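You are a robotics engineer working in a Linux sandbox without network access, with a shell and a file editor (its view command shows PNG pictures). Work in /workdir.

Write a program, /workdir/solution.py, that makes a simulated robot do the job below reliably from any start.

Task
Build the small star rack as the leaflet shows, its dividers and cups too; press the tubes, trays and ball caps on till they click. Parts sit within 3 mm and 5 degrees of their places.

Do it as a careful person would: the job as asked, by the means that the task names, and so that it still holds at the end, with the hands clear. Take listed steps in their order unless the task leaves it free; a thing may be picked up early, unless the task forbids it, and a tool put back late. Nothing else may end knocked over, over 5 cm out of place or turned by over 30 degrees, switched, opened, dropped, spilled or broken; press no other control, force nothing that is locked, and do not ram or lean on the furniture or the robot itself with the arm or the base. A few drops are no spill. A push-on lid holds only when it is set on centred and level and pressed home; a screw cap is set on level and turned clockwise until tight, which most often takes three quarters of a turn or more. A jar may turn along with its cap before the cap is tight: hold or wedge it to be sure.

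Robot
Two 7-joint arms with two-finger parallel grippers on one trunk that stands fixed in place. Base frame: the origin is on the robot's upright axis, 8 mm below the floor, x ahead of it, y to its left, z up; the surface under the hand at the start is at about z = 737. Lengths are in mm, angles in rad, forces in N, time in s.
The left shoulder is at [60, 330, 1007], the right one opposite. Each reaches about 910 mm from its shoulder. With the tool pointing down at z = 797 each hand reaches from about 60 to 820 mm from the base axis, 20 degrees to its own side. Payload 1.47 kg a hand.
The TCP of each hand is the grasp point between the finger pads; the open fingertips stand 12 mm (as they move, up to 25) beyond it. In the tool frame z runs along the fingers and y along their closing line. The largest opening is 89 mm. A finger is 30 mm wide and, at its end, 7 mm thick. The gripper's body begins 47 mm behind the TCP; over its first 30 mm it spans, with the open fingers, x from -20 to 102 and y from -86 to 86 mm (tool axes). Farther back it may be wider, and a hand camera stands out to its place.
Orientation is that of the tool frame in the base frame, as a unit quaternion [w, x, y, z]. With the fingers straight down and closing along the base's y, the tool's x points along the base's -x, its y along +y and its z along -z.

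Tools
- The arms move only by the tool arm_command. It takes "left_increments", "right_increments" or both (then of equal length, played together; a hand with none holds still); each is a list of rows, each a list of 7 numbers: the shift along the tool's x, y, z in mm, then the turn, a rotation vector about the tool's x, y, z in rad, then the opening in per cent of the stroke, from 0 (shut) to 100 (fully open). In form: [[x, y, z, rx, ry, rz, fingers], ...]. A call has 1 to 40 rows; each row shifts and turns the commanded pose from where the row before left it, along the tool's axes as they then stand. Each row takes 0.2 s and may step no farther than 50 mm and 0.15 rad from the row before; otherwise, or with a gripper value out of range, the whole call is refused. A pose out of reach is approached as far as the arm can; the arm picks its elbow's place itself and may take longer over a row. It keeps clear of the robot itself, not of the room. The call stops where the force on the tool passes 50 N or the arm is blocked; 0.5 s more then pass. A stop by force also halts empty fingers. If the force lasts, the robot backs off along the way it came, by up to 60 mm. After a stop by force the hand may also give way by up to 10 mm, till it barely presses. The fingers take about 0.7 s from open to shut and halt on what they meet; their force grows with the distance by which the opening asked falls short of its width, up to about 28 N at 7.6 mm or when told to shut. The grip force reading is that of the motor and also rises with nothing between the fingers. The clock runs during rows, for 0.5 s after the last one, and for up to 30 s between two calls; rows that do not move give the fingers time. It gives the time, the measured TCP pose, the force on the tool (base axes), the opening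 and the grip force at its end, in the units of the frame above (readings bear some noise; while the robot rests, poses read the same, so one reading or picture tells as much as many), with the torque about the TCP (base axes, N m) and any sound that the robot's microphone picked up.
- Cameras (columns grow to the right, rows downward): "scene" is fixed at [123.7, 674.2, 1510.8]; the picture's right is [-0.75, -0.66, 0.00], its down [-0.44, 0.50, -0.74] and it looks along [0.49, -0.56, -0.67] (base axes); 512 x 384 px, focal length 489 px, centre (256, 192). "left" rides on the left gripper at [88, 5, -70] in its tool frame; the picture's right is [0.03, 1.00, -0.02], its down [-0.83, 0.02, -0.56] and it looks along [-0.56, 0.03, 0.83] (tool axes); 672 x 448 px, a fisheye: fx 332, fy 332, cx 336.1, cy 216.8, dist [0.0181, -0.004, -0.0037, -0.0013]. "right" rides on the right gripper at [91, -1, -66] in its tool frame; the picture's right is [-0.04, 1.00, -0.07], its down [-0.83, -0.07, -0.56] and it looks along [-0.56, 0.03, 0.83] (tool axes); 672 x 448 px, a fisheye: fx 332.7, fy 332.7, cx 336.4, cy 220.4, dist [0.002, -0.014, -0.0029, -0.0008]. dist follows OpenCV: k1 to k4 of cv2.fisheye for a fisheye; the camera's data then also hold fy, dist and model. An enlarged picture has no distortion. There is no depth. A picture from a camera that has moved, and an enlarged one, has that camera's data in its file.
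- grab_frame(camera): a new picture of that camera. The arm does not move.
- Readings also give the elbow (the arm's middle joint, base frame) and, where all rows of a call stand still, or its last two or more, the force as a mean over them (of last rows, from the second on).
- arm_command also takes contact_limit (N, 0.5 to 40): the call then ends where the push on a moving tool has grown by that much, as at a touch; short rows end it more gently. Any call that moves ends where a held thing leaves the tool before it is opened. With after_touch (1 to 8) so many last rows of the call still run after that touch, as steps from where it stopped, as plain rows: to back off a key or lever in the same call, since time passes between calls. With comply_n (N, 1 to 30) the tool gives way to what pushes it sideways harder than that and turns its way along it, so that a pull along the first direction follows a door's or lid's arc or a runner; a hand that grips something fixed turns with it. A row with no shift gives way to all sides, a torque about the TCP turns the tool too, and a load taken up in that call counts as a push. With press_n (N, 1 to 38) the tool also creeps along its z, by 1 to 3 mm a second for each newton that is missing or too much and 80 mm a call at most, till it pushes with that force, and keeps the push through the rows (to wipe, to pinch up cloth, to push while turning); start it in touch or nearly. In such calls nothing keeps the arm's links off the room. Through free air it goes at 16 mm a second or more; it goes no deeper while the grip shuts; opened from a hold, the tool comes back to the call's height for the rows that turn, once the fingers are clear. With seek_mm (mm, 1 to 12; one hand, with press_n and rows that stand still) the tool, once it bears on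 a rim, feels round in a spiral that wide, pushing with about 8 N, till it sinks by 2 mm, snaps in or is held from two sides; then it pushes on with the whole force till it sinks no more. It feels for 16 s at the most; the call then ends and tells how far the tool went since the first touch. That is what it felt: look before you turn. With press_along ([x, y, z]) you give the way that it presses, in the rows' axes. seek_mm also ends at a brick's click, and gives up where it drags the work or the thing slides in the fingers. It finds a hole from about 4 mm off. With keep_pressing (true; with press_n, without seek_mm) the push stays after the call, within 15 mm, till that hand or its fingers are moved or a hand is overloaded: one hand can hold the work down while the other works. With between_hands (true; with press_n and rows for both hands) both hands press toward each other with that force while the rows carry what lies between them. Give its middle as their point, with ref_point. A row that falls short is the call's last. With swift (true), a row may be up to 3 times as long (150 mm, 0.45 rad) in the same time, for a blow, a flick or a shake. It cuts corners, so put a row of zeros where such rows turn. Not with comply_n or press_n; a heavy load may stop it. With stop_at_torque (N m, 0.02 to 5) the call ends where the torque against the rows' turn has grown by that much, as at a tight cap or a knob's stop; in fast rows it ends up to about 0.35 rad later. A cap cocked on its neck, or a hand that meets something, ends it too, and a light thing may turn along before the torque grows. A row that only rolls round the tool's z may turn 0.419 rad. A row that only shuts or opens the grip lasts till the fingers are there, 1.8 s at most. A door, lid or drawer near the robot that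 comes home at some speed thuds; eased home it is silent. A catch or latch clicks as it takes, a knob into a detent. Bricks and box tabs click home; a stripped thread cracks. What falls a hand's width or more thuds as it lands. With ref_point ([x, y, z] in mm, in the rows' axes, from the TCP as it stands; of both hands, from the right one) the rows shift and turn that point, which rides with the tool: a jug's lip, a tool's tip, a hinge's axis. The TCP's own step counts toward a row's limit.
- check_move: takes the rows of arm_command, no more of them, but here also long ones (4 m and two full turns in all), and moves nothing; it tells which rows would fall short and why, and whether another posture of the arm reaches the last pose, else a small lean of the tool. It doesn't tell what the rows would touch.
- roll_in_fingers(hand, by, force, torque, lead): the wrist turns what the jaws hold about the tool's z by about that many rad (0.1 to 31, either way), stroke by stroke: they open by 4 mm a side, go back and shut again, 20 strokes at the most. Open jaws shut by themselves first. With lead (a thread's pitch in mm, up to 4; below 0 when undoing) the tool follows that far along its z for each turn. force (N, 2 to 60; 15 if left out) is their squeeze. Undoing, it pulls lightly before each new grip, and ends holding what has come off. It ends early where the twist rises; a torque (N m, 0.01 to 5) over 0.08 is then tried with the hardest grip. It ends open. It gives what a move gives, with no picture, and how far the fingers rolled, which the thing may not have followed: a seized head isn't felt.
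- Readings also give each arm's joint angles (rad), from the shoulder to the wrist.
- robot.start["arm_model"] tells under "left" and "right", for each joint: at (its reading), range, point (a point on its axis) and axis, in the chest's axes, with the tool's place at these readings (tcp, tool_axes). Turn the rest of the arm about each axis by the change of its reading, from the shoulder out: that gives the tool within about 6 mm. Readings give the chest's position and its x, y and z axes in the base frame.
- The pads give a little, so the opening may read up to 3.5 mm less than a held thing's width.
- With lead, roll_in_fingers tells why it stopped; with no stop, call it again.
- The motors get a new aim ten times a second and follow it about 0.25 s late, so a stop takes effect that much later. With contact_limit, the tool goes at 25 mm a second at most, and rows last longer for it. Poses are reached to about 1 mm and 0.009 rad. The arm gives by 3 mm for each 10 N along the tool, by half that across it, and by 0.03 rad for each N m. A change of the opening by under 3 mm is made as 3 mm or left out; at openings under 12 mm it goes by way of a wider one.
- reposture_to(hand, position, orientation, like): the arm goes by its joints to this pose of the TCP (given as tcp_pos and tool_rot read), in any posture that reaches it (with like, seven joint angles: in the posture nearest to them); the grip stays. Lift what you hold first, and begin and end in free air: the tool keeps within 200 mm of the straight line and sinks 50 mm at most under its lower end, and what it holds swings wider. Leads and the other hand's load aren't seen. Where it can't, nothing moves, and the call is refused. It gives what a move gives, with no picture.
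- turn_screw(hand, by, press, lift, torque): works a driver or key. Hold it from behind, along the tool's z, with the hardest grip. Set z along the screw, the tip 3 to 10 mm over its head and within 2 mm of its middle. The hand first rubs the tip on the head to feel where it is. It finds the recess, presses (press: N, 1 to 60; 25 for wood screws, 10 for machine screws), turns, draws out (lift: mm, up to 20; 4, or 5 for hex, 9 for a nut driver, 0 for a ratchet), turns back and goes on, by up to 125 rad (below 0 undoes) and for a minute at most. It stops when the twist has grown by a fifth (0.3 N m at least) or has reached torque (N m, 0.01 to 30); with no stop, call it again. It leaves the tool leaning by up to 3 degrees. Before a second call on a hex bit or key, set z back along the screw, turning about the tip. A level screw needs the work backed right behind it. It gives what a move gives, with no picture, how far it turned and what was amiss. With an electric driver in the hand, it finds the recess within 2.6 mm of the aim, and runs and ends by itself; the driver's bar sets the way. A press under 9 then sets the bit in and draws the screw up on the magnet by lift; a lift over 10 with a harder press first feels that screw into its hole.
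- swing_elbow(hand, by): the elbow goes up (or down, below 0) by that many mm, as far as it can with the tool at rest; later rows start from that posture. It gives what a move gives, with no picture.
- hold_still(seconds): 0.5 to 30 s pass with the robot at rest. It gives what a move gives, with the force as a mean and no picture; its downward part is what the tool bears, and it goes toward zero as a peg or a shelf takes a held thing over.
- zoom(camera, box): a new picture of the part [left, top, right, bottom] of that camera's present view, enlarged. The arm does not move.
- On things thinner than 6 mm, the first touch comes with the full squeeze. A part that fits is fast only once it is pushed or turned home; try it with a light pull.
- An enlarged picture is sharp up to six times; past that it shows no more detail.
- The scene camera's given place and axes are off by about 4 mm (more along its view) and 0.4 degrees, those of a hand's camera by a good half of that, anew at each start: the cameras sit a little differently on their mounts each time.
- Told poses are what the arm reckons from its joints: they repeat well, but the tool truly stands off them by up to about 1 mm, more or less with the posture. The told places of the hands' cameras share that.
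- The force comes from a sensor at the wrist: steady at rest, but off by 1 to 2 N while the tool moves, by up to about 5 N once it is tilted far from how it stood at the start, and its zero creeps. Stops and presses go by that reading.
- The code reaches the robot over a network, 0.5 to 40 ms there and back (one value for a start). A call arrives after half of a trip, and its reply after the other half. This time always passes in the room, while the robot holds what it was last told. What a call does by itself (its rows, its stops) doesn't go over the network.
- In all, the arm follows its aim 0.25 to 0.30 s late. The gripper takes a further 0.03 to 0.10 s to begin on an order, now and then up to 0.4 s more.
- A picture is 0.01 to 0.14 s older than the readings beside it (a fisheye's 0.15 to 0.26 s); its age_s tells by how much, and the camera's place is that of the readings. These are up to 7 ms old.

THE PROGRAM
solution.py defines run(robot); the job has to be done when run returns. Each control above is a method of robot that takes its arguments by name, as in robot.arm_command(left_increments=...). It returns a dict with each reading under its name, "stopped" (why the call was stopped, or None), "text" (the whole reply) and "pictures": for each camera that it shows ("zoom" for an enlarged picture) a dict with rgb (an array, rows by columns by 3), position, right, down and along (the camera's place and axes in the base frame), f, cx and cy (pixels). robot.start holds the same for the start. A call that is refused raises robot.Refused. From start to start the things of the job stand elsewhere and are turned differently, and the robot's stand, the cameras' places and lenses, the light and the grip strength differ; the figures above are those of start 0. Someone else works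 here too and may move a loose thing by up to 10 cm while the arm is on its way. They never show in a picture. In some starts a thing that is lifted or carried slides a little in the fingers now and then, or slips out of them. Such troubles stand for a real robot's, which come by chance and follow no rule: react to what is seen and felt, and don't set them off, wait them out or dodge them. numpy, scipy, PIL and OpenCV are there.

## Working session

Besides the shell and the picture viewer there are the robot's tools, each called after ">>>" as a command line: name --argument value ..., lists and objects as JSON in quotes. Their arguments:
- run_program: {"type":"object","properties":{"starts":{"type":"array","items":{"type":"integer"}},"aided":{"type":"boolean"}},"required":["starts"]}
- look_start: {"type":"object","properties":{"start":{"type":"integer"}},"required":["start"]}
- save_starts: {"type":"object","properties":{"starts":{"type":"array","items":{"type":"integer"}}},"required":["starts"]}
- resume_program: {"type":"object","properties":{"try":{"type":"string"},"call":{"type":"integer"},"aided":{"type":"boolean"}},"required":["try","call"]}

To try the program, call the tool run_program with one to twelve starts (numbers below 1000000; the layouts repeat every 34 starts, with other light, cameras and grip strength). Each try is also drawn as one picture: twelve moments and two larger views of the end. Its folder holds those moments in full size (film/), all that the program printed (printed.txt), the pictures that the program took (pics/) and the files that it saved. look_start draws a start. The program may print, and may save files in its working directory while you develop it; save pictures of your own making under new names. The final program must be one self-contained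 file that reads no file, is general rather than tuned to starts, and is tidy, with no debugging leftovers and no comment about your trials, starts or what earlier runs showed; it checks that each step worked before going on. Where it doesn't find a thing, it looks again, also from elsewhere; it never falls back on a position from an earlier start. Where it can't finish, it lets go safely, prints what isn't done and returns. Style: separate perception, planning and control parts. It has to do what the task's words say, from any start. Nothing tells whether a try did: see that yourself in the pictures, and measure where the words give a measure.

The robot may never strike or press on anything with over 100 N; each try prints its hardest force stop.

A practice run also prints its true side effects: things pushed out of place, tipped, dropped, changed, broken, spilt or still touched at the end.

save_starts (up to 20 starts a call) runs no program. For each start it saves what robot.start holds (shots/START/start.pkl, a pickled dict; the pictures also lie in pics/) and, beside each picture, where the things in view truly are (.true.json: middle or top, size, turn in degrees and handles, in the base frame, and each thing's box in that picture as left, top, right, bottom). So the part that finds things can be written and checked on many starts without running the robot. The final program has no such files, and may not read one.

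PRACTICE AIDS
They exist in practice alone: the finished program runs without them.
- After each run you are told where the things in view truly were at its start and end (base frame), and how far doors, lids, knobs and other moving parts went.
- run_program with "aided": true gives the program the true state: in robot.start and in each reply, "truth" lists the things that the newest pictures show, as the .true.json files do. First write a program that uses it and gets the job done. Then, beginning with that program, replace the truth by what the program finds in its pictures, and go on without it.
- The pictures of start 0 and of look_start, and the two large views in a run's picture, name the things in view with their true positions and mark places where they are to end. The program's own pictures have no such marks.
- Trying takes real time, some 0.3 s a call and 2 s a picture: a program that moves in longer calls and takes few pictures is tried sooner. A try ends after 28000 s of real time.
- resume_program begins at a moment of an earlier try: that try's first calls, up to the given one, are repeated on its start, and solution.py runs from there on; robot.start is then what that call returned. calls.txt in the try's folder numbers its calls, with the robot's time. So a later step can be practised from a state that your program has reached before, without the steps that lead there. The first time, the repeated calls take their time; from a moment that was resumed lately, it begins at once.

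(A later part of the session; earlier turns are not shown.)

```bash
cd /workdir && cat src/80_job* src/70_arm*
```

```text
# ======================================================================================
# THE JOB
# ======================================================================================

SPARE_TRIES = 12


class Job:
    def __init__(self, robot):
        self.scene = Scene()
        self.hands, self.site = Hands(robot, self.scene), None

    def open_seats(self, step):
        taken = [part.seat[:3, 3] for part in self.scene.built if step.takes(part)]
        return [seat for seat in step.seats if all(length(seat[:3, 3] - place) > 10 for place in taken)]

    def done(self, step):
        return not self.open_seats(step) and all(part.home for part in self.scene.built if step.takes(part))

    def steps_for(self, part):
        """The steps still to be done that take such a part."""
        return [step for step in LEAFLET if step.takes(part) and not self.done(step)]

    def is_due(self, part):
        """Whether a part may go on the rack now."""
        return bool(self.scene.built) and next(step for step in LEAFLET if not self.done(step)).takes(part)

    def goal_for(self, part):
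        """The next place in the rack that takes such a part."""
        return (self.scene.rack if self.scene.built else self.site) @ self.open_seats(self.steps_for(part)[0])[0]

    def candidates(self, step):
        """The loose parts that a step may take next, first those that have fallen on the rack; missing ones are looked for."""
        scene, hands = self.scene, self.hands
        if scene.missing():
            hands.search(lambda: not scene.missing(), most=3)
        if not hands.search(lambda: any(step.takes(part) for part in scene.loose)):
            raise Trouble(f"no {step.colour} {step.kind} is to be found")
        parts = [part for part in scene.loose if step.takes(part)]
        return [part for part in parts if scene.bears(part)] or [part for part in parts if not part.waits] or parts

    def relay(self, part, later=None):
        """Moves a loose part to a spot from where it can go to the rack, also in a later terrain; tells whether it could."""
        hands = self.hands
        rest = plan_relay(hands.arms, self.scene, part, self.goal_for(part), later)
        arm = hands.pick_up(part, rest, open_grasps) if rest is not None or later is None else None
        if arm:
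            self.put_aside(arm, rest)
        return bool(arm)

    def put_aside(self, arm, rest=None):
        """Puts a load down at a resting pose, or wherever there is room."""
        hands = self.hands
        if rest is None or plan_put(arm, hands.terrain(), rest) is None:
            rest = plan_unload(hands.arms, arm, self.scene, self.goal_for(arm.load.part))
        if rest is None:
            raise NoRoom(f"there is no room to put the {arm.load.part} down")
        hands.set_down(arm, rest)

    def make_room(self, part):
        """Frees a part that no hand can get at: takes a neighbour away, slides the rack away, or drags the part itself.

        While there are others of its kind, and it is not on the rack, it just waits till the board is emptier."""
        scene, hands = self.scene, self.hands
        on_rack = scene.bears(part)
        if not on_rack and any(other is not part and str(other) == str(part) and not other.waits for other in scene.loose):
            part.waits = True
            raise Trouble(f"the {part} is hard to get at")
        blocker = find_blocker(hands.arms, scene, part)
        if blocker and self.relay(blocker, hands.terrain(blocker).fenced(part.middle, 70)):
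            return
        if not (scene.built and not on_rack and hands.shove_rack(part)) and not hands.drag(part):
            hands.lose(part)
            raise Trouble(f"no hand can get at the {part}")

    def fetch(self, part, goal):
        """Takes a part for a goal, by way of the other hand or of stopovers if need be, and gives the arm that holds it."""
        hands = self.hands
        for _ in range(6):
            if tilt_of(part.at) > 0.5 and not part.examined:
                hands.examine(hands.view_of(part.middle, 210), part)
            arm = hands.pick_up(part, goal)
            if arm is None and part.kind == "divider":
                giver = hands.pick_up(part, None, giving_grasps)
                arm = giver and hands.hand_over(giver, goal)
            if arm:
                return arm
            if not self.relay(part):
                self.make_room(part)
        raise Trouble(f"the {part} can't be brought to its place")

    def terrain_before(self, step, rack):
        """The terrain as it will be when the last part of a step is fetched."""
        steps_done = LEAFLET[:LEAFLET.index(step) + 1]
        built = [Part(done.colour, done.kind, rack @ seat) for done in steps_done[:-1] for seat in done.seats]
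        later = [part for part in self.scene.loose if not step.takes(part) and any(other.takes(part) for other in LEAFLET[len(steps_done):])]
        return Terrain(self.scene.board, built + later)

    def clear_round(self, rack, base):
        """Moves away the parts that are in the way of the rack, or that it would shut in as it grows."""
        for part in self.scene.loose:
            gap = outside_rack(rack[None], apply(part.at, HULLS[part.kind]))[0]
            if part is not base and part in self.scene.parts and gap < (8 if part.kind == "divider" and base else 130):
                step = self.steps_for(part)[0]
                later = self.terrain_before(step, rack)
                if gap < 8 or not any(stays_in_reach(self.hands.arms, part, rack @ seat, later) for seat in step.seats):
                    try:
                        self.relay(part, later)
                    except Trouble as trouble:
                        self.recover(trouble)

    def lay_base(self, step):
        """Puts the base tray where the rack can be built."""
        hands, base = self.hands, self.candidates(step)[0]
        site = self.site = choose_site(hands.arms, self.scene, base)
        if gap_between(site, base.at)[0] > 0:
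            self.clear_round(site, base)
            arm = self.fetch(base, site)
            hands.set_down(arm, site)
            hands.examine(arm, base)
        base.seat, base.home = pose(), True

    def bring_part(self, step):
        """Brings a loose part to an open seat of a step, unless one has fallen into such a seat, and gives it."""
        scene, hands = self.scene, self.hands
        if step.kind == "tube" and len(self.open_seats(step)) == len(step.seats):
            self.clear_round(scene.rack, None)
        parts, seats = self.candidates(step), self.open_seats(step)
        for part, seat in itertools.product(parts, seats):
            if offset_between(part.kind, scene.rack @ seat, part.at) < SEATED:
                part.at, part.seat = scene.rack @ seat, seat
                return part
        laters = [self.terrain_before(later, scene.rack) for later in self.steps_for(parts[0])[1:]]
        i, j = choose_pair(hands.arms, scene, parts, [scene.rack @ seat for seat in seats], laters)
        hands.seat(self.fetch(parts[i], scene.rack @ seats[j]), seats[j])
        return parts[i]

    def add_part(self, step):
        """Builds one more part of a step in: the one that is half done or in a hand, or else a loose one."""
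        scene, hands = self.scene, self.hands
        holder = next((arm for arm in hands.arms if arm.load), None)
        if holder:
            hands.seat(holder, min(self.open_seats(step), key=lambda seat: plan_put(holder, hands.terrain(), scene.rack @ seat) is None))
            return
        part = next((part for part in scene.built if not part.home), None) or self.bring_part(step)
        if not part.home:
            hands.finish(part)

    def recover(self, trouble):
        """Gets the hands clear after a trouble, and empty too, unless it is only the rack that has moved."""
        hands = self.hands
        if isinstance(trouble, Slipped):
            hands.hint = trouble.where
        for arm in hands.arms:
            if arm.busy:
                hands.lift_clear(arm)
        for arm in hands.arms:
            if arm.load and not (isinstance(trouble, (RackMoved, NoRoom)) and self.is_due(arm.load.part)):
                self.put_aside(arm)

    def persist(self, action, done):
        """Repeats an action till done() holds, and recovers from a few troubles on the way."""
        trouble, spare = None, SPARE_TRIES
        while trouble or not done():
            try:
                if trouble:
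                    self.recover(trouble)
                    trouble = None
                else:
                    action()
            except Trouble as new:
                trouble, spare = new, spare - 1
                if spare < 0:
                    raise
                print(f"Trying again: {new}.")

    def build(self):
        self.persist(self.hands.survey, lambda: self.scene.parts)
        for step in LEAFLET:
            action = self.lay_base if step is LEAFLET[0] else self.add_part
            self.persist(functools.partial(action, step), functools.partial(self.done, step))

    def leave(self):
        """Puts down whatever is still held, and takes both hands away."""
        hands = self.hands
        for arm in sorted(hands.arms, key=lambda arm: not arm.busy):
            for action in (hands.abandon_load, hands.rest, hands.lift_clear, hands.rest):
                try:
                    action(arm)
                except Trouble as trouble:
                    print(f"While leaving: {trouble}.")


def run(robot):
    job = Job(robot)
    try:
        job.build()
    except Trouble as trouble:
        print(f"Stopped: {trouble}.")
    finally:
        job.leave()
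    undone = [f"{number} ({step.colour} {step.kind})" for number, step in enumerate(LEAFLET, 1) if not job.done(step)]
    print("Steps not done: " + ", ".join(undone) if undone else "The rack is built.")


# ======================================================================================
# CONTROL: one arm with its hand and camera
# ======================================================================================

class Arm:
    """at is the tool's measured pose, aim the commanded one; an arm is busy while it is out of its rest pose."""

    def __init__(self, robot, side):
        self.robot, self.side = robot, side
        self.chain = Chain(robot.start, side)
        self.load, self.busy, self.clicks, self.failures = None, True, 0, []
        self.read(robot.start)
        self.aim, self.asked = self.at, STROKE
        self.lens = View(robot.start["pictures"][side])
        self.told_mount = inverse(self.at) @ self.lens.told
        self.mount = calibrate_mount(self.lens, self.told_mount, self.opening)

    @property
    def rest(self):
        """The pose, well to the side, from which the camera watches the middle of the board."""
        side = np.sign(self.chain.shoulder[1])
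        return pose((560, 480 * side, 1115), tool_axes((0, -0.5 * side, -1), -side * math.pi / 2))

    @property
    def wound(self):
        """Whether the upper arm has twisted far from the posture that the planner reckons with."""
        return abs(self.joints[2]) > 1.5

    def read(self, reply):
        w, x, y, z = reply[self.side + "_tool_rot"]
        self.at = pose(reply[self.side + "_tcp_pos"], Rotation.from_quat([x, y, z, w]).as_matrix())
        self.opening = reply[self.side + "_opening"]
        self.force = np.array(reply[self.side + "_wrist_force"])
        self.joints = np.array(reply[self.side + "_joint angles"])
        self.elbow = np.array(reply[self.side + "_elbow"])
        self.stopped = reply["stopped"]
        self.listen(reply)

    def listen(self, reply):
        heard = str(reply.get("heard", ""))
        self.clicks += heard.count("snap") + heard.count("click")
        return reply

    def failure(self, goal, reason):
        """A Trouble with a goal, which later plans will shun."""
        self.failures.append(goal)
        return Trouble(f"the {self.side} arm {reason}")

    def rows(self, poses):
        moves = [inverse(a) @ b for a, b in zip([self.aim] + poses, poses)]
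        return [[float(value) for value in (*move[:3, 3], *turn_of(move), 100 * self.asked / STROKE)] for move in moves]

    def command(self, poses, **options):
        """Plays poses, one to a row, and tells whether all of them were played."""
        for first in range(0, len(poses), 40):
            batch = poses[first:first + 40]
            self.read(self.robot.arm_command(**{self.side + "_increments": self.rows(batch)}, **options))
            if self.stopped:
                way = unit(batch[-1][:3, 3] - self.aim[:3, 3])
                on_line = shifted(self.aim, way * (way @ (self.at[:3, 3] - self.aim[:3, 3])))
                self.aim = on_line if "row's line" in self.stopped else self.at
                if self.load and "left the tool" in self.stopped:
                    raise Slipped(self)
                return False
            self.aim = batch[-1]
        return True

    def line_to(self, goal, step):
        distance, angle = gap_between(self.aim, goal)
        count = max(math.ceil(max(distance, 300 * angle) / step - 1e-3), 1)
        return [between(self.aim, goal, (k + 1) / count) for k in range(count)]

    def can_follow(self, poses):
        rows = self.rows(poses[::-1 - len(poses) // 41][::-1])
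        return "every row is in reach" in self.robot.check_move(**{self.side + "_increments": rows})["text"]

    def follow(self, poses):
        """Plays poses through free air, and makes sure that the hand ends at the last one."""
        goal = poses[-1]
        for _ in range(3):
            if not self.command(poses + [goal]) and "left the tool" not in self.stopped:
                raise self.failure(goal, "was stopped on its way")
            if gap_between(self.at, self.aim)[0] > 1.5:
                self.command([self.aim] * 2)
            distance, angle = gap_between(self.at, goal)
            if distance < 2.5 and angle < 0.025:
                self.aim = between(self.aim, self.at, 0.35)
                return
            self.aim = self.at
            if distance > 40:
                break
            poses = self.line_to(goal, 8)
        raise self.failure(goal, "fell short")

    def move(self, goal, step=10.0):
        self.follow(self.line_to(goal, step))

    def settle(self, goal):
        """Comes down to just over a goal in small steps, making up for what the arm misses to the side."""
        for height in (6.0, 3.5, 2.0, 1.0, 0.4, 0.0, 0.0):
            self.command(self.line_to(shifted(goal, Z * height), 5))
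            self.aim = between(self.aim, self.at, 0.7)
            if height <= 2 and length((self.at - goal)[:2, 3]) < 0.35:
                break

    def feel(self, goal, force, step=5.0):
        """Goes straight toward a goal till the push grows by a force; tells how many mm are left."""
        self.command(self.line_to(goal, step) + [goal], contact_limit=force)
        return float(length(goal[:3, 3] - self.at[:3, 3])) if self.stopped else 0.0

    def bear_down(self, forces, idle):
        """From a touch, pushes straight down with each force in turn till there is a click, and eases off again.

        The aim makes up for the way that the arm gives, so that the fingers drag nothing aside."""
        touch, clicks = self.at, self.clicks
        for force in forces:
            give = self.chain.give(self.joints, force * Z + idle - self.force)
            give += 0.7 * np.r_[(self.at - touch)[:2, 3], 0, turn_of(self.at @ inverse(touch))]
            aim = pose(self.aim[:3, 3] - give[:3], turn(-give[3:]) @ self.aim[:3, :3])
            if not self.command(self.line_to(aim, 2.5) + [aim]) or self.clicks > clicks or gap_between(self.at, touch)[0] > 14:
                break
        self.command(self.line_to(touch, 6))

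    def wipe(self, move, force):
        """From a touch, goes sideways while it pushes down with a force."""
        self.command([self.aim] * 3 + self.line_to(shifted(self.aim, move), 4), press_n=force, press_along=(-self.aim[2, :3]).tolist())
        self.aim = self.at

    def set_opening(self, width):
        self.asked = width
        self.command([self.aim])

    def unwind(self):
        """Takes the planner's posture again; the hand has to be in free air."""
        x, y, z, w = Rotation.from_matrix(self.at[:3, :3]).as_quat()
        try:
            self.read(self.robot.reposture_to(hand=self.side, position=self.at[:3, 3].tolist(), orientation=[w, x, y, z],
                                              like=self.chain.solve(self.at[None])[0][0].tolist()))
        except self.robot.Refused:
            return
        self.aim = self.at

    def look(self, target=None, radius=60.0):
        """A picture of the hand's camera, enlarged around a target if one is given."""
        picture = None
        if target is not None:
            self.lens.camera = self.at @ self.mount
            middle, half = self.lens.project(target), max(radius * self.lens.scale(target), 40)
            box = np.clip([middle - half, middle + half], 0, self.lens.size)
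            if (box[1] - box[0]).min() > half:
                picture = self.listen(self.robot.zoom(camera=self.side, box=[int(value) for value in box.ravel()]))["pictures"]["zoom"]
        if picture is None:
            picture = self.listen(self.robot.grab_frame(camera=self.side))["pictures"][self.side]
        view = View(picture, inverse(self.told_mount) @ self.mount)
        view.tool = view.told @ inverse(self.told_mount)
        view.hand.add_solids(hand_shape(self.opening), view.tool)
        return view.mask([])


class Slipped(Trouble):
    """An arm no longer holds its load."""

    def __init__(self, arm):
        super().__init__(f"the {arm.load.part} is not in the {arm.side} hand")
        self.where = apply(arm.at @ arm.load.held, PROBES[arm.load.part.kind].mean(0))
        arm.load = None
```

```bash
cd /workdir && cat src/60_grasps*
```

```text
# ======================================================================================
# PLANNING: grasps, places to put things, and poses to press and to look from
# ======================================================================================

class Grasp:
    """A pinch of a part: the tool's pose in the part's frame, the width between the pads, and where on them it sits."""

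    def __init__(self, tool, width, pad, cost=0.0):
        self.tool, self.width, self.pad, self.cost = tool, width, pad, cost
        self.opening = width + (11.0 if width < 6 else 9.0)

    @property
    def by_the_tips(self):
        """Whether the part is so flat that the fingertips have to rest on the floor beside it."""
        return fingertip(self.width) - self.pad[2] < 3

    def fits(self, opening):
        """Whether shut fingers that stand this far apart may hold the part in this way."""
        return max(self.width - 4.6, 0.35 * self.width) < opening < self.width + 2.6


def pinch(point, width, yaw, tilt, pad=(0, 10), cost=0.0, twist=0):
    """The grasp of a point of a part by a point of the pads (along x, and back from the tips); angles in degrees.

    With yaw 0 the fingers close along the part's y; a positive tilt about that line raises the camera."""
    axes = turn(Z * yaw * DEG) @ DOWN @ turn(Y * tilt * DEG) @ turn(Z * twist * DEG)
    pad = np.array((pad[0], 0, fingertip(width) - pad[1]))
    return Grasp(pose(point - axes @ pad, axes), width, pad, cost)


def nose(axes, opening):
    """The middle of the fingertips' lowest rounding, 4 mm in radius, in the frame of a tool with some axes."""
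    return np.array((-11.9 * np.sign(round(axes[2, 0], 3)), 0, fingertip(opening) - 4))


def lean_cost(tilt):
    return 0.35 * (tilt / 30) ** 2


# A round part that lies is taken with a corner of the pads, by a tool that leans as far as it will over the seat.
GRASPS = {
    "tray": [pinch((88, 0, RIM - 12), 3, yaw, tilt, (0, 12), lean_cost(tilt)) for yaw in (90, -90) for tilt in range(-30, 31, 10)],
    "divider": [pinch((0, y, 30), 3.1, 90, tilt, (0, depth), cost + lean_cost(tilt))
                for y, depth, cost in ((0, 15, 0), (0, 9, 0.6), (-30, 18, 2.5), (30, 18, 2.5)) for tilt in range(-45, 31, 15)],
    "tube": [pinch(Z * 58, 16, 0, tilt, (0, 11), lean_cost(tilt)) for tilt in range(-30, 31, 15)]
    + [pinch(Z * 50, 16, 0, tilt, (-10, 5.6), 1.5) for tilt in (-35, -45, -55)]
    + [pinch(Z * 35, 16, 0, -90, (0, 6.5), 1.5)],
    "cap": [pinch(BALL, 21, 0, tilt, (0, depth), lean_cost(tilt)) for tilt, depth in ((-25, 11.5), (-12, 13), (0, 15), (20, 12))]
    + [pinch(BALL, 21, 0, tilt, (0, 9), 0.8 + lean_cost(tilt)) for tilt in (-36, -25, -12, 0, 20, 34)]
    + [pinch(BALL, 21, 0, tilt, (-8.5, 6.8), 0.8 + lean_cost(tilt + 42)) for tilt in (-26, -34, -42, -50, -58, -70, -110)]
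    + [pinch(BALL, 21, 0, 56, (8.5, 6.8), 2.0)]
    + [pinch(BALL, 21, 0, tilt, (0, depth), cost) for tilt in (-83, 83) for depth, cost in ((8, 1.2), (3.8, 6.0))]
    + [pinch(Z * 14, 28, 0, -90, (x, 7.5), 3.0, twist) for x in (-7, 0, 7) for twist in (90, -90)],
    "cup": [pinch((18.1, 0, 34), 1.8, yaw, tilt, (0, 13), lean_cost(tilt)) for yaw in (90, -90) for tilt in range(-20, 21, 10)]
    + [pinch((3, 0, 30), 56, yaw, tilt, cost=1.2 + lean_cost(tilt)) for yaw in (0, 180) for tilt in (-45, -30, -15, 0, 20, 45)],
}


APPROACH = 35.0


def across_cap(angle):
    """The line from a cap's ball to the rim of its sleeve along which pads meet it at an angle (degrees)."""
    closing = turn(X * -angle * DEG) @ Y
    ends = np.array([BALL - BALL_RADIUS * closing, SLEEVE_RADIUS * Y * (angle < 90)])
    return ends.mean(0), closing, (ends[1] - ends[0]) @ closing


# Where a part that lies awkwardly may be pinched to move it: a point, the closing line and the width.
SHOULDER = 30
ROUGH_LINES = {
    "tray": [((88, y, 38), X, 3) for y in (-34, 0, 34)] + [((x, 60, 38), Y, 3) for x in (-62, -20, 20, 62)],
    "divider": [((0, 42, 15), Z, SHOULDER), ((0, 0, 21.5), Z, DIVIDER_HEIGHT), ((0, 0, 33), X, 3.1), ((0, 46, 17), X, 3.1)],
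    "tube": [((0, 0, z), Y, 16) for z in (10, 22, 35)] + [((0, 0, 35), Z, TUBE_LENGTH)],
    "cap": [(BALL, Y, 21)] + [across_cap(angle) for angle in (30, 50, 70, 90)],
    "cup": [((x, 0, z), Y, 56) for x in (-7, 7) for z in (13, 32)] + [((0, y, 13), X, 38) for y in (-14, 14)]
    + [((-3.6, y, 36), X, 45.3) for y in (-12, 12)] + [((0, y, 22.75), Z, 45.5) for y in (-20, 20)],
}


@functools.lru_cache(maxsize=None)
def rough_grasps(kind):
    """Pinches along a kind's rough lines from all sides from which both pads touch the part, and nothing else does."""
    grasps, shape = [], SHAPES[kind]
    for point, closing, width in ROUGH_LINES[kind]:
        tip, fingers = fingertip(width), finger_shape(width + 2).skin(3.0)
        pads = [grid(steps(12, 2), [side * width / 2], tip - np.arange(2, 36, 2)) for side in (-1, 1)]
        places = [(0, 11, 3.0), (0, 6.5, 3.5), (-9, 6, 4.5), (9, 6, 4.5)]
        for way, angle, (x, depth, cost) in itertools.product((1, -1), range(0, 360, 15), places):
            axes, pad = swing(Y, way * closing) @ turn(Y * angle * DEG), np.array((x, 0, tip - depth))
            tool = pose(point - axes @ pad, axes)
            if shape.distance(apply(tool, fingers)).min() > 0 and all(shape.distance(apply(tool, face)).min() < 0.7 for face in pads):
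                grasps.append(Grasp(tool, width, pad, cost))
    return grasps


def squared_up(kind, at):
    """A round part's pose turned about its own axis so that its y is level, or along the base's y if it stands."""
    if kind not in ROUND:
        return at
    level = np.cross(Z, at[:3, 2]) if tilt_of(at) > 0.1 else np.cross(at[:3, 2], X)
    return at @ level_pose(0, 0, 0, math.atan2(-level @ at[:3, 0], level @ at[:3, 1]))


def rate_grasps(arms, terrain, kind, poses, grasps=None):
    """The cost and the best tool pose of each grasp of a part at some poses: arms by poses by grasps."""
    grasps = grasps or GRASPS[kind]
    poses = np.array([squared_up(kind, at) for at in poses])
    tools = poses[:, None, None] @ SYMMETRIES[kind] @ np.array([grasp.tool for grasp in grasps])[:, None]
    costs, openings = np.empty((len(arms), *tools.shape[:3])), np.array([grasp.opening for grasp in grasps])
    for (k, arm), opening in itertools.product(enumerate(arms), set(openings)):
        chosen = tools[:, openings == opening]
        costs[k][:, openings == opening] = rate(arm, terrain, chosen.reshape(-1, 4, 4), opening, APPROACH).reshape(chosen.shape[:3])
    best = np.take_along_axis(tools[None], costs.argmin(-1)[..., None, None, None], 3)[:, :, :, 0]
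    return costs.min(-1) + [grasp.cost / 2 for grasp in grasps], best


def edge_grasps(terrain, at):
    """Pinches of a fallen divider by its edges, with fingertips that close on the level and reach as low as they can."""
    grasps, across = [], at[:3, 2] * (1, 1, 0)
    for y, way, lean in itertools.product(np.r_[steps(8, 8), 37:59:7, -58:-36:7], (1, -1), range(-60, 61, 15)):
        span = SHOULDER if abs(y) > 20 else DIVIDER_HEIGHT
        axes = turn(Z * math.atan2(-way * across[0], way * across[1])) @ DOWN @ turn(Y * lean * DEG)
        middle, width = apply(at, (0, y, span / 2)), span * length(across)
        tool = pose(middle + 4 * Z, axes) @ pose(-nose(axes, width))
        depth = min(-terrain.rise(apply(tool, finger_points(round(width + 9))), 2) - 0.8, 7)
        if depth > span / 2 * abs(at[2, 2]) - 0.3 and abs(at[2, 0]) > 0.7:
            tool = shifted(tool, -Z * depth)
            cost = 4 + abs(abs(y) - 45) / 20 + 2 * lean_cost(lean) + 6 * max(np.sign(y) * at[:3, 1] @ axes[:, 2], 0)
            grasps.append(Grasp(inverse(at) @ tool, width, apply(inverse(tool), middle), cost))
    return grasps


def usual_grasps(arms, terrain, part):
    return GRASPS[part.kind]


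def open_grasps(arms, terrain, part):
    """All grasps, rough ones too, that are open for a part as it lies; the easiest come first."""
    grasps = GRASPS[part.kind] + rough_grasps(part.kind) + (edge_grasps(terrain, part.at) if part.kind == "divider" else [])
    costs = rate_grasps(arms, terrain, part.kind, [part.at], grasps)[0].min((0, 1))
    return [grasps[k] for k in np.argsort(costs) if costs[k] < HARDEST - 1]


def takeovers(giver, taker, kind, given):
    """Ways to take a part from a hand that has it in a given grasp: the grasp, its pose seen from that hand, and the room left."""
    hand = hand_shape(given.opening, giver.mount)
    for grasp in GRASPS[kind]:
        fingers, body = hand_points(taker, round(grasp.opening))
        for offset in inverse(given.tool) @ SYMMETRIES[kind] @ grasp.tool:
            if hand.distance(apply(offset, fingers)).min() > 3 and (room := hand.distance(apply(offset, body)).min()) > 15:
                yield grasp, offset, room


def giving_grasps(arms, terrain, part):
    """The easiest open grasps that leave the other hand a choice of ways to take the part over."""
    def leaves_choice(grasp):
        ways = (offset for _, offset, room in takeovers(*arms, part.kind, grasp) if offset[2, 2] > -0.9 and room > 19)
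        return len(list(itertools.islice(ways, 3))) == 3

    return list(itertools.islice(filter(leaves_choice, open_grasps(arms, terrain, part)), 6))


def find_blocker(arms, scene, part):
    """A small loose part that has to go for a hand to get at another one, or None."""
    near = [other for other in scene.loose if other is not part and other.kind in (*ROUND, "cup") and length(other.middle - part.middle) < 170]
    near.sort(key=lambda other: length(other.middle - part.middle))
    for count, other in enumerate(near[:4], 1):
        if open_grasps(arms, Terrain(scene.board, [kept for kept in scene.others(part) if kept not in near[:count]]), part):
            return other
    return None


class Load:
    """A part in a hand; held is its pose in the tool frame, origin where it was taken from."""

    def __init__(self, part, grasp, held, origin):
        self.part, self.grasp, self.held, self.origin = part, grasp, held, origin

    def lodge(self, opening):
        """Takes a cap that has slid back off the pads to stand at the fingertips, as it will come out there."""
        self.held = pose(Z * (fingertip(opening) + 2), DOWN)

    def as_grasp(self):
        return Grasp(inverse(self.held), self.grasp.width, self.grasp.pad)


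class Pick:
    """How to take a part so that the same hand can bring it to a goal."""

    def __init__(self, arm, grasp, tool, cost):
        self.arm, self.grasp, self.tool, self.cost = arm, grasp, tool, cost


HARDEST = 16.0


def plan_pick(arms, terrain, part, goal, grasps):
    """The best Pick with one of some grasps, or None; the terrain is without the part, and there may be no goal."""
    if not grasps:
        return None
    costs, tools = rate_grasps(arms, terrain, part.kind, [part.at] + [goal] * (goal is not None), grasps)
    totals = costs.sum(1) + [[0.0 if arm.busy else 0.3] for arm in arms]
    k, g = np.unravel_index(totals.argmin(), totals.shape)
    return Pick(arms[k], grasps[g], tools[k, 0, g], totals[k, g]) if totals[k, g] < HARDEST else None


def plan_put(arm, terrain, goal):
    """The tool pose that brings an arm's load to a goal, or nearly down to it, or None."""
    load = arm.load
    for short in (0, 3, 7):
        costs, tools = rate_grasps([arm], terrain, load.part.kind, [shifted(goal, Z * short)], [load.as_grasp()])
        if costs.min() < 2 * HARDEST:
            return shifted(tools[0, 0, 0], -Z * short)
    return None


def transfer_costs(arms, scene, parts, goals):
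    """The cost of bringing each of some like parts to each goal with one hand."""
    ends = rate_grasps(arms, Terrain(scene.board, scene.built), parts[0].kind, goals)[0]
    starts = [rate_grasps(arms, Terrain(scene.board, scene.others(part)), part.kind, [part.at])[0] for part in parts]
    return np.array([(start + ends).min((0, 2)) for start in starts])


def choose_pair(arms, scene, parts, goals, laters):
    """Which part to bring to which goal next, as two indices; the rest should stay easy too, also in later terrains."""
    costs = np.minimum(transfer_costs(arms, scene, parts, goals), HARDEST)
    for later in laters:
        reach = rate_grasps(arms, later, parts[0].kind, [part.at for part in parts])[0].min((0, 2))
        costs -= 0.7 * np.minimum(reach, HARDEST)[:, None]
    return min(zip(*linear_sum_assignment(costs)), key=lambda pair: costs[pair])


FOOTPRINT = {"tray": 116, "divider": 60, "tube": 36, "cap": 16, "cup": 38}


def edge_risk(board, points):
    """By how many mm points are so near to the table's front edge that a round part might roll off from there."""
    return np.maximum(25 - apply(inverse(board), points)[..., 0], 0)


def plan_retreat(arm, terrain, board):
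    """Where a hand can bring a round load, low as it is, to be away from the table's edge; None if it is best to stay."""
    moves = grid(np.arange(0, 260, 30), steps(270, 30), [0])
    tools = np.array([shifted(arm.aim, move) for move in moves])
    costs = edge_risk(board, tools[:, :3, 3]) + 0.15 * length(moves) + 30 * moves.any(1)
    body = hand_shape(arm.opening, arm.mount).skin(16.0)
    hemmed = (terrain.rise(apply_each(tools, body), 24) > -24) | (np.abs(apply(inverse(board), tools[:, :3, 3])[:, 1]) > BOARD_HALF[1])
    costs += np.where(moves.any(1), 8 * rate(arm, terrain, tools, arm.opening) + 300 * hemmed, 0)
    return tools[costs.argmin()] if moves[costs.argmin()].any() else None


def free_spots(terrain, board, kind, count=7):
    """Roomy spots on the bare board, well apart, those between the two arms first."""
    radius = FOOTPRINT[kind]
    spots = apply(board, grid(*[steps(half - radius - 8, 10) for half in BOARD_HALF], [0]))
    spots = spots[terrain.heights(spots, radius + 12) < terrain.top + 1]
    crowding = sum(terrain.heights(spots, radius + margin) > terrain.top + height for margin, height in ((32, 1), (56, 20), (96, 100)))
    chosen = []
    exposure = 2 * (kind in ROUND) * edge_risk(board, spots)
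    for spot in spots[np.argsort(length(spots[:, :2] - (400, 0)) + 90 * crowding + exposure)]:
        if len(chosen) < count and all(length(spot - other) > 70 for other in chosen):
            chosen.append(spot)
    return chosen


# A cap that stands on its ball can't be laid flat with one grasp; let go aslant, it rolls over by itself.
ASLANT = [(pose(Z * BALL_RADIUS, turn(Y * tilt * DEG)) @ pose(-BALL), 360) for tilt in (120, 135)]


def resting_poses(kind, spot):
    """Ways to put a part down at a spot."""
    return [level_pose(*spot, yaw) @ rest for rest, period in RESTS[kind] + ASLANT * (kind == "cap")
            for yaw in np.arange(0, max(360 if kind == "cup" else period, 1), 30) * DEG]


def plan_stopover(arms, now, later, board, part, first_leg, goal, also=()):
    """Where to put a part down so that it can be taken from there to a goal, or None.

    now and later are the terrains of the two legs; first_leg rates resting poses; also holds more such poses.
    If no rest will do for the goal, the part comes as near to upright as it can, and is turned by a quarter."""
    kind, both = part.kind, Terrain(board, [])
    both.fine = np.maximum(now.fine, later.fine)
    rests = [rest for spot in free_spots(both, board, kind) for rest in resting_poses(kind, spot)] + list(also)
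    if not rests:
        return None
    costs = rate_grasps(arms, later, kind, [goal] + rests)[0]
    second = (costs[:, :1] + costs[:, 1:]).min((0, 2))
    awkward = np.array([tilt_of(rest) / 3 + 0.5 * abs(rest[2, 1]) for rest in rests])
    turned = np.cross(part.at[:3, 2], [rest[:3, 2] for rest in rests])[:, 2]
    totals = first_leg(rests) + np.where(second < HARDEST, second + awkward, HARDEST + 20 * awkward - 4 * turned)
    return rests[totals.argmin()] if np.isfinite(totals.min()) else None


def plan_relay(arms, scene, part, goal, later=None):
    """Where to put a loose part down first, as it can't go to its goal from where it is, or later won't be able to."""
    kind, now = part.kind, Terrain(scene.board, scene.others(part))
    grasps = open_grasps(arms, now, part)
    if not grasps:
        return None
    starts = rate_grasps(arms, now, kind, [part.at], grasps)[0]
    in_the_open = resting_poses(kind, scene.board[:3, 3])[::3]
    ends = rate_grasps(arms, Terrain(scene.board, []), kind, in_the_open, grasps)[0]
    best = np.unique(np.argsort((starts + ends).min(0))[:, :8 if kind in ROUND else 25])

    def first_leg(rests):
        totals = (starts[..., best] + rate_grasps(arms, now, kind, rests, [grasps[k] for k in best])[0]).min((0, 2))
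        return np.where(totals < HARDEST, totals, np.inf)

    return plan_stopover(arms, now, later or now, scene.board, part, first_leg, goal)


def plan_unload(arms, arm, scene, goal):
    """Where an arm can put its load down for another try; if need be so that it tips over as it is let go."""
    now, load = Terrain(scene.board, scene.parts), arm.load
    kind = load.part.kind

    def first_leg(rests):
        return rate_grasps([arm], now, kind, rests, [load.as_grasp()])[0][0, :, 0]

    rest = plan_stopover(arms, now, now, scene.board, load.part, first_leg, goal, [load.origin] * bool(tilt_of(load.origin) < 0.1))
    if rest is None:
        lowest = max(apply(load.held, HULLS[kind])[:, 2].max(), fingertip(arm.opening) + 1)
        rests = [pose(spot + Z * lowest) @ spin @ pose(axes=DOWN) @ load.held for spot in free_spots(now, scene.board, kind) for spin in spins(6)]
        if rests and np.isfinite((costs := first_leg(rests)).min()):
            rest = rests[costs.argmin()]
    return rest


def stays_in_reach(arms, part, goal, later):
    """Whether a part can still be taken, for a goal or a stopover, when the terrain has become a later one."""
    costs = rate_grasps(arms, later, part.kind, [part.at, goal])[0]
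    return costs.sum(1).min() < HARDEST / 2 or (part.kind in ROUND and costs[:, 0].min() < 2.5)


def outside_rack(sites, points, beyond=(8, 8)):
    """How far the nearest of some points is from the outline of a rack at each site."""
    local = (points[None, :, :2] - sites[:, None, :2, 3]) @ sites[:, :2, :2]
    return length(np.maximum(np.abs(local) - POSTS[0] - beyond, 0)).min(1)


def rate_sites(arms, board, sites):
    """A cost for the rack at each site: it has to stand flat on the board, and should be in easy reach to the top."""
    feet = apply_each(sites, np.c_[POSTS, np.zeros(4)])
    stretch = np.min([length(feet[..., :2] - arm.chain.shoulder[:2]) for arm in arms], 0)
    cost = np.sum((np.maximum(stretch - 570, 0) / 70) ** 2, 1)
    cost[(np.abs(apply(inverse(board), feet)[..., :2]) > BOARD_HALF - 9).any((1, 2))] = np.inf
    for open_ in open_batches(cost):
        cost[open_[outside_rack(sites[open_], apply(board, STANDS.skin(8.0))) < 2]] = np.inf
    return cost


def choose_site(arms, scene, base):
    """The base tray's place: between the arms, and with room round it. It may stay where it is."""
    board = scene.board
    places = grid(steps(105, 7.5), steps(200, 20), [0], np.arange(0, 180, 15) * DEG)
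    sites = np.array([base.at] + [board @ level_pose(*place) for place in places])
    cost = rate_sites(arms, board, sites) + 1.5 * sites[:, 0, 0] ** 2 + (sites[:, 1, 3] / 80) ** 2 + 1.5 * (np.arange(len(sites)) > 0)
    dividers = []
    for part in scene.others(base):
        open_ = np.flatnonzero(np.isfinite(cost))
        gap = outside_rack(sites[open_], apply(part.at, HULLS[part.kind][::1 + len(HULLS[part.kind]) // 300]))
        cost[open_] += np.where(gap < 8, {"cap": 2.0, "cup": 8.0, "tube": 8.0, "divider": 30.0, "tray": np.inf}[part.kind], 0)
        cost[open_] += np.clip(1 - gap / {"cap": 110, "cup": 90, "tube": 50, "tray": 30, "divider": 25}[part.kind], 0, 1)
        if part.kind == "divider":
            dividers.append(outside_rack(sites, part.middle[None]))
    for gap in np.sort(dividers, 0)[2:]:
        cost += 3 * np.clip(1 - gap / 85, 0, 1)
    if not np.isfinite(cost.min()):
        raise Trouble("there is no room for the rack on the board")
    return sites[cost.argmin()]


def many_tools(leans, spin_count):
    """Axes of tools that lean by some angles (degrees) toward eight sides, with so many spins each."""
    ways = [turn(Z * side * math.pi / 4) @ turn(Y * lean * DEG) @ -Z for lean in leans for side in range(8 if lean else 1)]
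    return np.array([pose(axes=tool_axes(way, 2 * math.pi * k / spin_count)) for way in ways for k in range(spin_count)])


def touching_tools(tilts):
    """Poses, with some tilts (degrees) toward all sides, at which the shut fingertips touch the origin from above."""
    leans = [DOWN @ turn(Y * tilt * DEG) for tilt in tilts]
    return np.array([spin @ pose(4 * Z, axes) @ pose(-nose(axes, 0)) for spin in spins(24) for axes in leans])


MEETING_TOOLS, STAND_OFF = many_tools((30, 45, 60, 75), 12), 70.0
SHOVING_OPENING, RUN_UP = 50, 10.0
LOOKING_TOOLS = many_tools((0, 13, 26, 40, 55), 12)
PRESSING_TOOLS, DRAGGING_TOOLS = touching_tools((0, -12, -22, -32, 15, 28)), touching_tools((0, -15, -30, 15, 30, 45, 58))


def rate_in_air(arm, terrain, tools):
    """A cost for holding a hand at each pose in mid-air, and for coming there along the fingers."""
    cost = np.where(tools[:, 2, 2] > 0.05, np.inf, 0)
    cost[terrain.rise_in_transit(apply_each(tools, hand_shape(SHOULDER, arm.mount).skin(25.0)), 48) > 0] = np.inf
    for failed in arm.failures:
        cost += 4 * (np.sum(tools[:, :3, :3] * failed[:3, :3], (1, 2)) > 2.85)
    for back in (0, STAND_OFF):
        open_ = np.flatnonzero(np.isfinite(cost))
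        if len(open_):
            strain, links, _ = arm.chain.strain(tools[open_] @ pose(-Z * back))
            cost[open_] += np.where(terrain.rise(links, ARM_RADIUS + 28) + ARM_RADIUS + 28 > 0, np.inf, strain / 2)
    return cost


def plan_hand_over(giver, taker, terrain, goal):
    """The giver's pose, and the Pick by which the other hand takes its load for a goal; each comes from its own side."""
    load, side = giver.load, np.sign(giver.chain.shoulder[1])
    kind = load.part.kind
    tools = MEETING_TOOLS[side * MEETING_TOOLS[:, 1, 2] < -0.3]
    spots = grid((380, 470, 560), (-170, 0, 170), terrain.top + np.array((170, 280, 390)))
    tools = np.concatenate([shifted(tools, spot) for spot in spots])
    costs = rate_in_air(giver, terrain, tools) + (tools[:, 2, 3] - terrain.top) / 200
    tools, costs = tools[np.argsort(costs)[:500]], np.sort(costs)[:500]
    best = (None, Pick(taker, None, None, np.inf))
    ends = dict(zip(GRASPS[kind], rate_grasps([taker], terrain, kind, [goal])[0][0, 0]))
    for grasp, offset, room in takeovers(giver, taker, kind, load.as_grasp()):
        if ends[grasp] < HARDEST:
            apart = side * ((tools @ offset)[:, 1, 2] - tools[:, 1, 2])
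            totals = costs + ends[grasp] + rate_in_air(taker, terrain, tools @ offset) + 60 / room + 5 * (1.5 - apart)
            k = totals.argmin()
            if totals[k] < best[1].cost:
                best = (tools[k], Pick(taker, grasp, tools[k] @ offset, totals[k]))
    if best[0] is None:
        raise Trouble(f"the {load.part} can't be handed over")
    return best


def best_tool(arms, terrain, tools, costs, opening, lift=0.0):
    """The arm and the tool pose with the least cost, counting the given costs of the poses (arms by poses)."""
    totals = np.array([costs[k] + rate(arm, terrain, tools[k], opening, lift) + 0.4 * (not arm.busy) for k, arm in enumerate(arms)])
    k, n = np.unravel_index(totals.argmin(), totals.shape)
    if totals[k, n] > 2 * HARDEST:
        raise Trouble("no arm can get there")
    return arms[k], tools[k][n]


def plan_press(arms, terrain, spot):
    """The arm, and the pose at which its shut fingertips just touch a spot from above."""
    tools = shifted(PRESSING_TOOLS, spot)
    slant = tools[:, 2, 0]
    costs = (np.abs(slant) > 0.01) * 0.6 + (slant / 0.35) ** 2
    arm, tool = best_tool(arms, terrain, [shifted(tools, 5 * Z)] * len(arms), [costs] * len(arms), 0, 20)
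    return arm, shifted(tool, -5 * Z)


def plan_drag(arms, scene, part):
    """The arm, the pose at which its shut fingertips touch a part's top, and a move that gives the part more room; or None."""
    terrain, alone = Terrain(scene.board, scene.others(part)), Terrain(scene.board, [part])
    hull = apply(part.at, HULLS[part.kind])
    hull -= 3 * unit((hull - part.middle) * (1, 1, 0))
    moves = np.arange(0, 45 if part.kind in ROUND else 170, 8)[:, None] * spins(24)[:, None, :3, 0]
    free = terrain.rise(hull + moves[:, :, None], 1) < max(terrain.rise(hull, 1), 0) + 1.5
    free &= on_bare_table(apply(inverse(scene.board), part.middle + moves) - 60 * X * (moves[..., :1] < 0))
    room = sum(terrain.heights(part.middle + moves, reach) < part.middle[2] + height for reach in range(20, 125, 8) for height in (22, 55))
    gain = np.where(np.minimum.accumulate(free, 1), room - room[0, 0] - length(moves) / 60, 0)
    spots = np.array([apply(part.at, PROBES[part.kind].mean(0) + y * Y) for y in (0, 22, -22, 44, -44)])
    spots[:, 2] = alone.heights(spots, 6)
    spots = spots[spots[:, 2] > terrain.heights(spots, 1) + 1]
    if not len(spots):
        return None
    tools = np.concatenate([shifted(DRAGGING_TOOLS, spot) for spot in spots])
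    costs = 3 * tools[:, 2, 0] ** 2 + np.repeat(length(spots - part.middle) / 25, len(DRAGGING_TOOLS))
    for move in moves[gain > 0.5][np.argsort(-gain[gain > 0.5])][:18:3]:
        totals = [costs + np.max([rate(arm, terrain, shifted(tools, share * move), 0, 20) for share in (0, 0.5, 1)], 0) for arm in arms]
        k, n = np.unravel_index(np.argmin(totals), np.shape(totals))
        if totals[k][n] < HARDEST:
            return arms[k], tools[n], move
    return None


def plan_shove(arms, scene, part):
    """The arm, a pose just short of the base tray's wall, and a push that slides the rack away from a part; or None."""
    around, behind = Terrain(scene.board, scene.parts), Terrain(scene.board, scene.loose)
    best_gain, best = 1.0, None
    for side, wall in zip(spins(4), np.tile(POSTS[0] + 1.5, 2)):
        frame = level_pose(*scene.rack[:3, 3], yaw_of(scene.rack)) @ side
        tools = [pose(axes=spin @ DOWN @ turn(Y * tilt * DEG)) for spin in spins(2)[:, :3, :3] for tilt in range(-60, 61, 6)]
        noses = [max(apply(tool, finger_points(SHOVING_OPENING)), key=lambda point: point[0]) * (1, 0, 1) for tool in tools]
        tools = frame @ [shifted(tool, (-wall - RUN_UP, 0, 38) - nose_) for tool, nose_ in zip(tools, noses) if tool[0, 2] > 0.3]
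        for skew in (0, 10, -10):
            moves = np.outer(np.arange(0, 200, 10), turn(Z * skew * DEG) @ frame[:3, 0])
            sites = np.array([shifted(scene.rack, move) for move in moves])
            cost = rate_sites(arms, scene.board, sites)
            for other in scene.loose:
                gap = outside_rack(sites, apply(other.at, HULLS[other.kind]) if other is not part else part.middle[None])
                cost[gap < min(gap[0] - 3, 6)] = np.inf
            room = np.minimum(outside_rack(sites, part.middle[None]), 110)
            gain = (room - room[0]) / 10 - 0.3 * np.maximum.accumulate(np.r_[0, 0, 0, cost[3:]]) - length(moves) / 100 - abs(skew) / 10
            move = moves[gain.argmax()]
            for arm in arms * bool(gain.max() > best_gain):
                costs = np.max([rate(arm, behind if share else around, shifted(tools, share * move), SHOVING_OPENING, 70)
                                for share in np.linspace(0, 1, 5)], 0)
                if gain.max() - 0.3 * costs.min() > best_gain and costs.min() < HARDEST:
                    best_gain, best = gain.max() - 0.3 * costs.min(), (arm, tools[costs.argmin()], move)
    return best


def plan_look(arms, terrain, target, distance, way=-Z, spin=None):
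    """The arm and the pose from which its camera sees a target from a distance, as nearly along a way as can be."""
    tools, costs = [], []
    for arm in arms:
        sights = LOOKING_TOOLS[:, :3, :3] @ arm.mount[:3, :3] @ unit((0, -0.14, 1))
        cost = (np.arccos(np.clip(sights @ unit(way), -1, 1)) / 0.25) ** 2
        if spin is not None:
            cost += np.array([wrap(spin_of(tool) - spin) / 0.7 for tool in LOOKING_TOOLS]) ** 2
        near = np.argsort(cost)[:90]
        tools.append(shifted(LOOKING_TOOLS[near], target - distance * sights[near] - LOOKING_TOOLS[near, :3, :3] @ arm.mount[:3, 3]))
        body = hand_shape(STROKE, arm.mount).skin(16.0)
        if arm.load:
            body = np.vstack([body, apply(arm.load.held, HULLS[arm.load.part.kind])])
        blocked = terrain.rise_in_transit(apply_each(tools[-1], body), 12) > 0
        costs.append(np.where(blocked, np.inf, cost[near] + 5.0 * bool(arm.load)))
    return best_tool(arms, terrain, tools, costs, STROKE)
```

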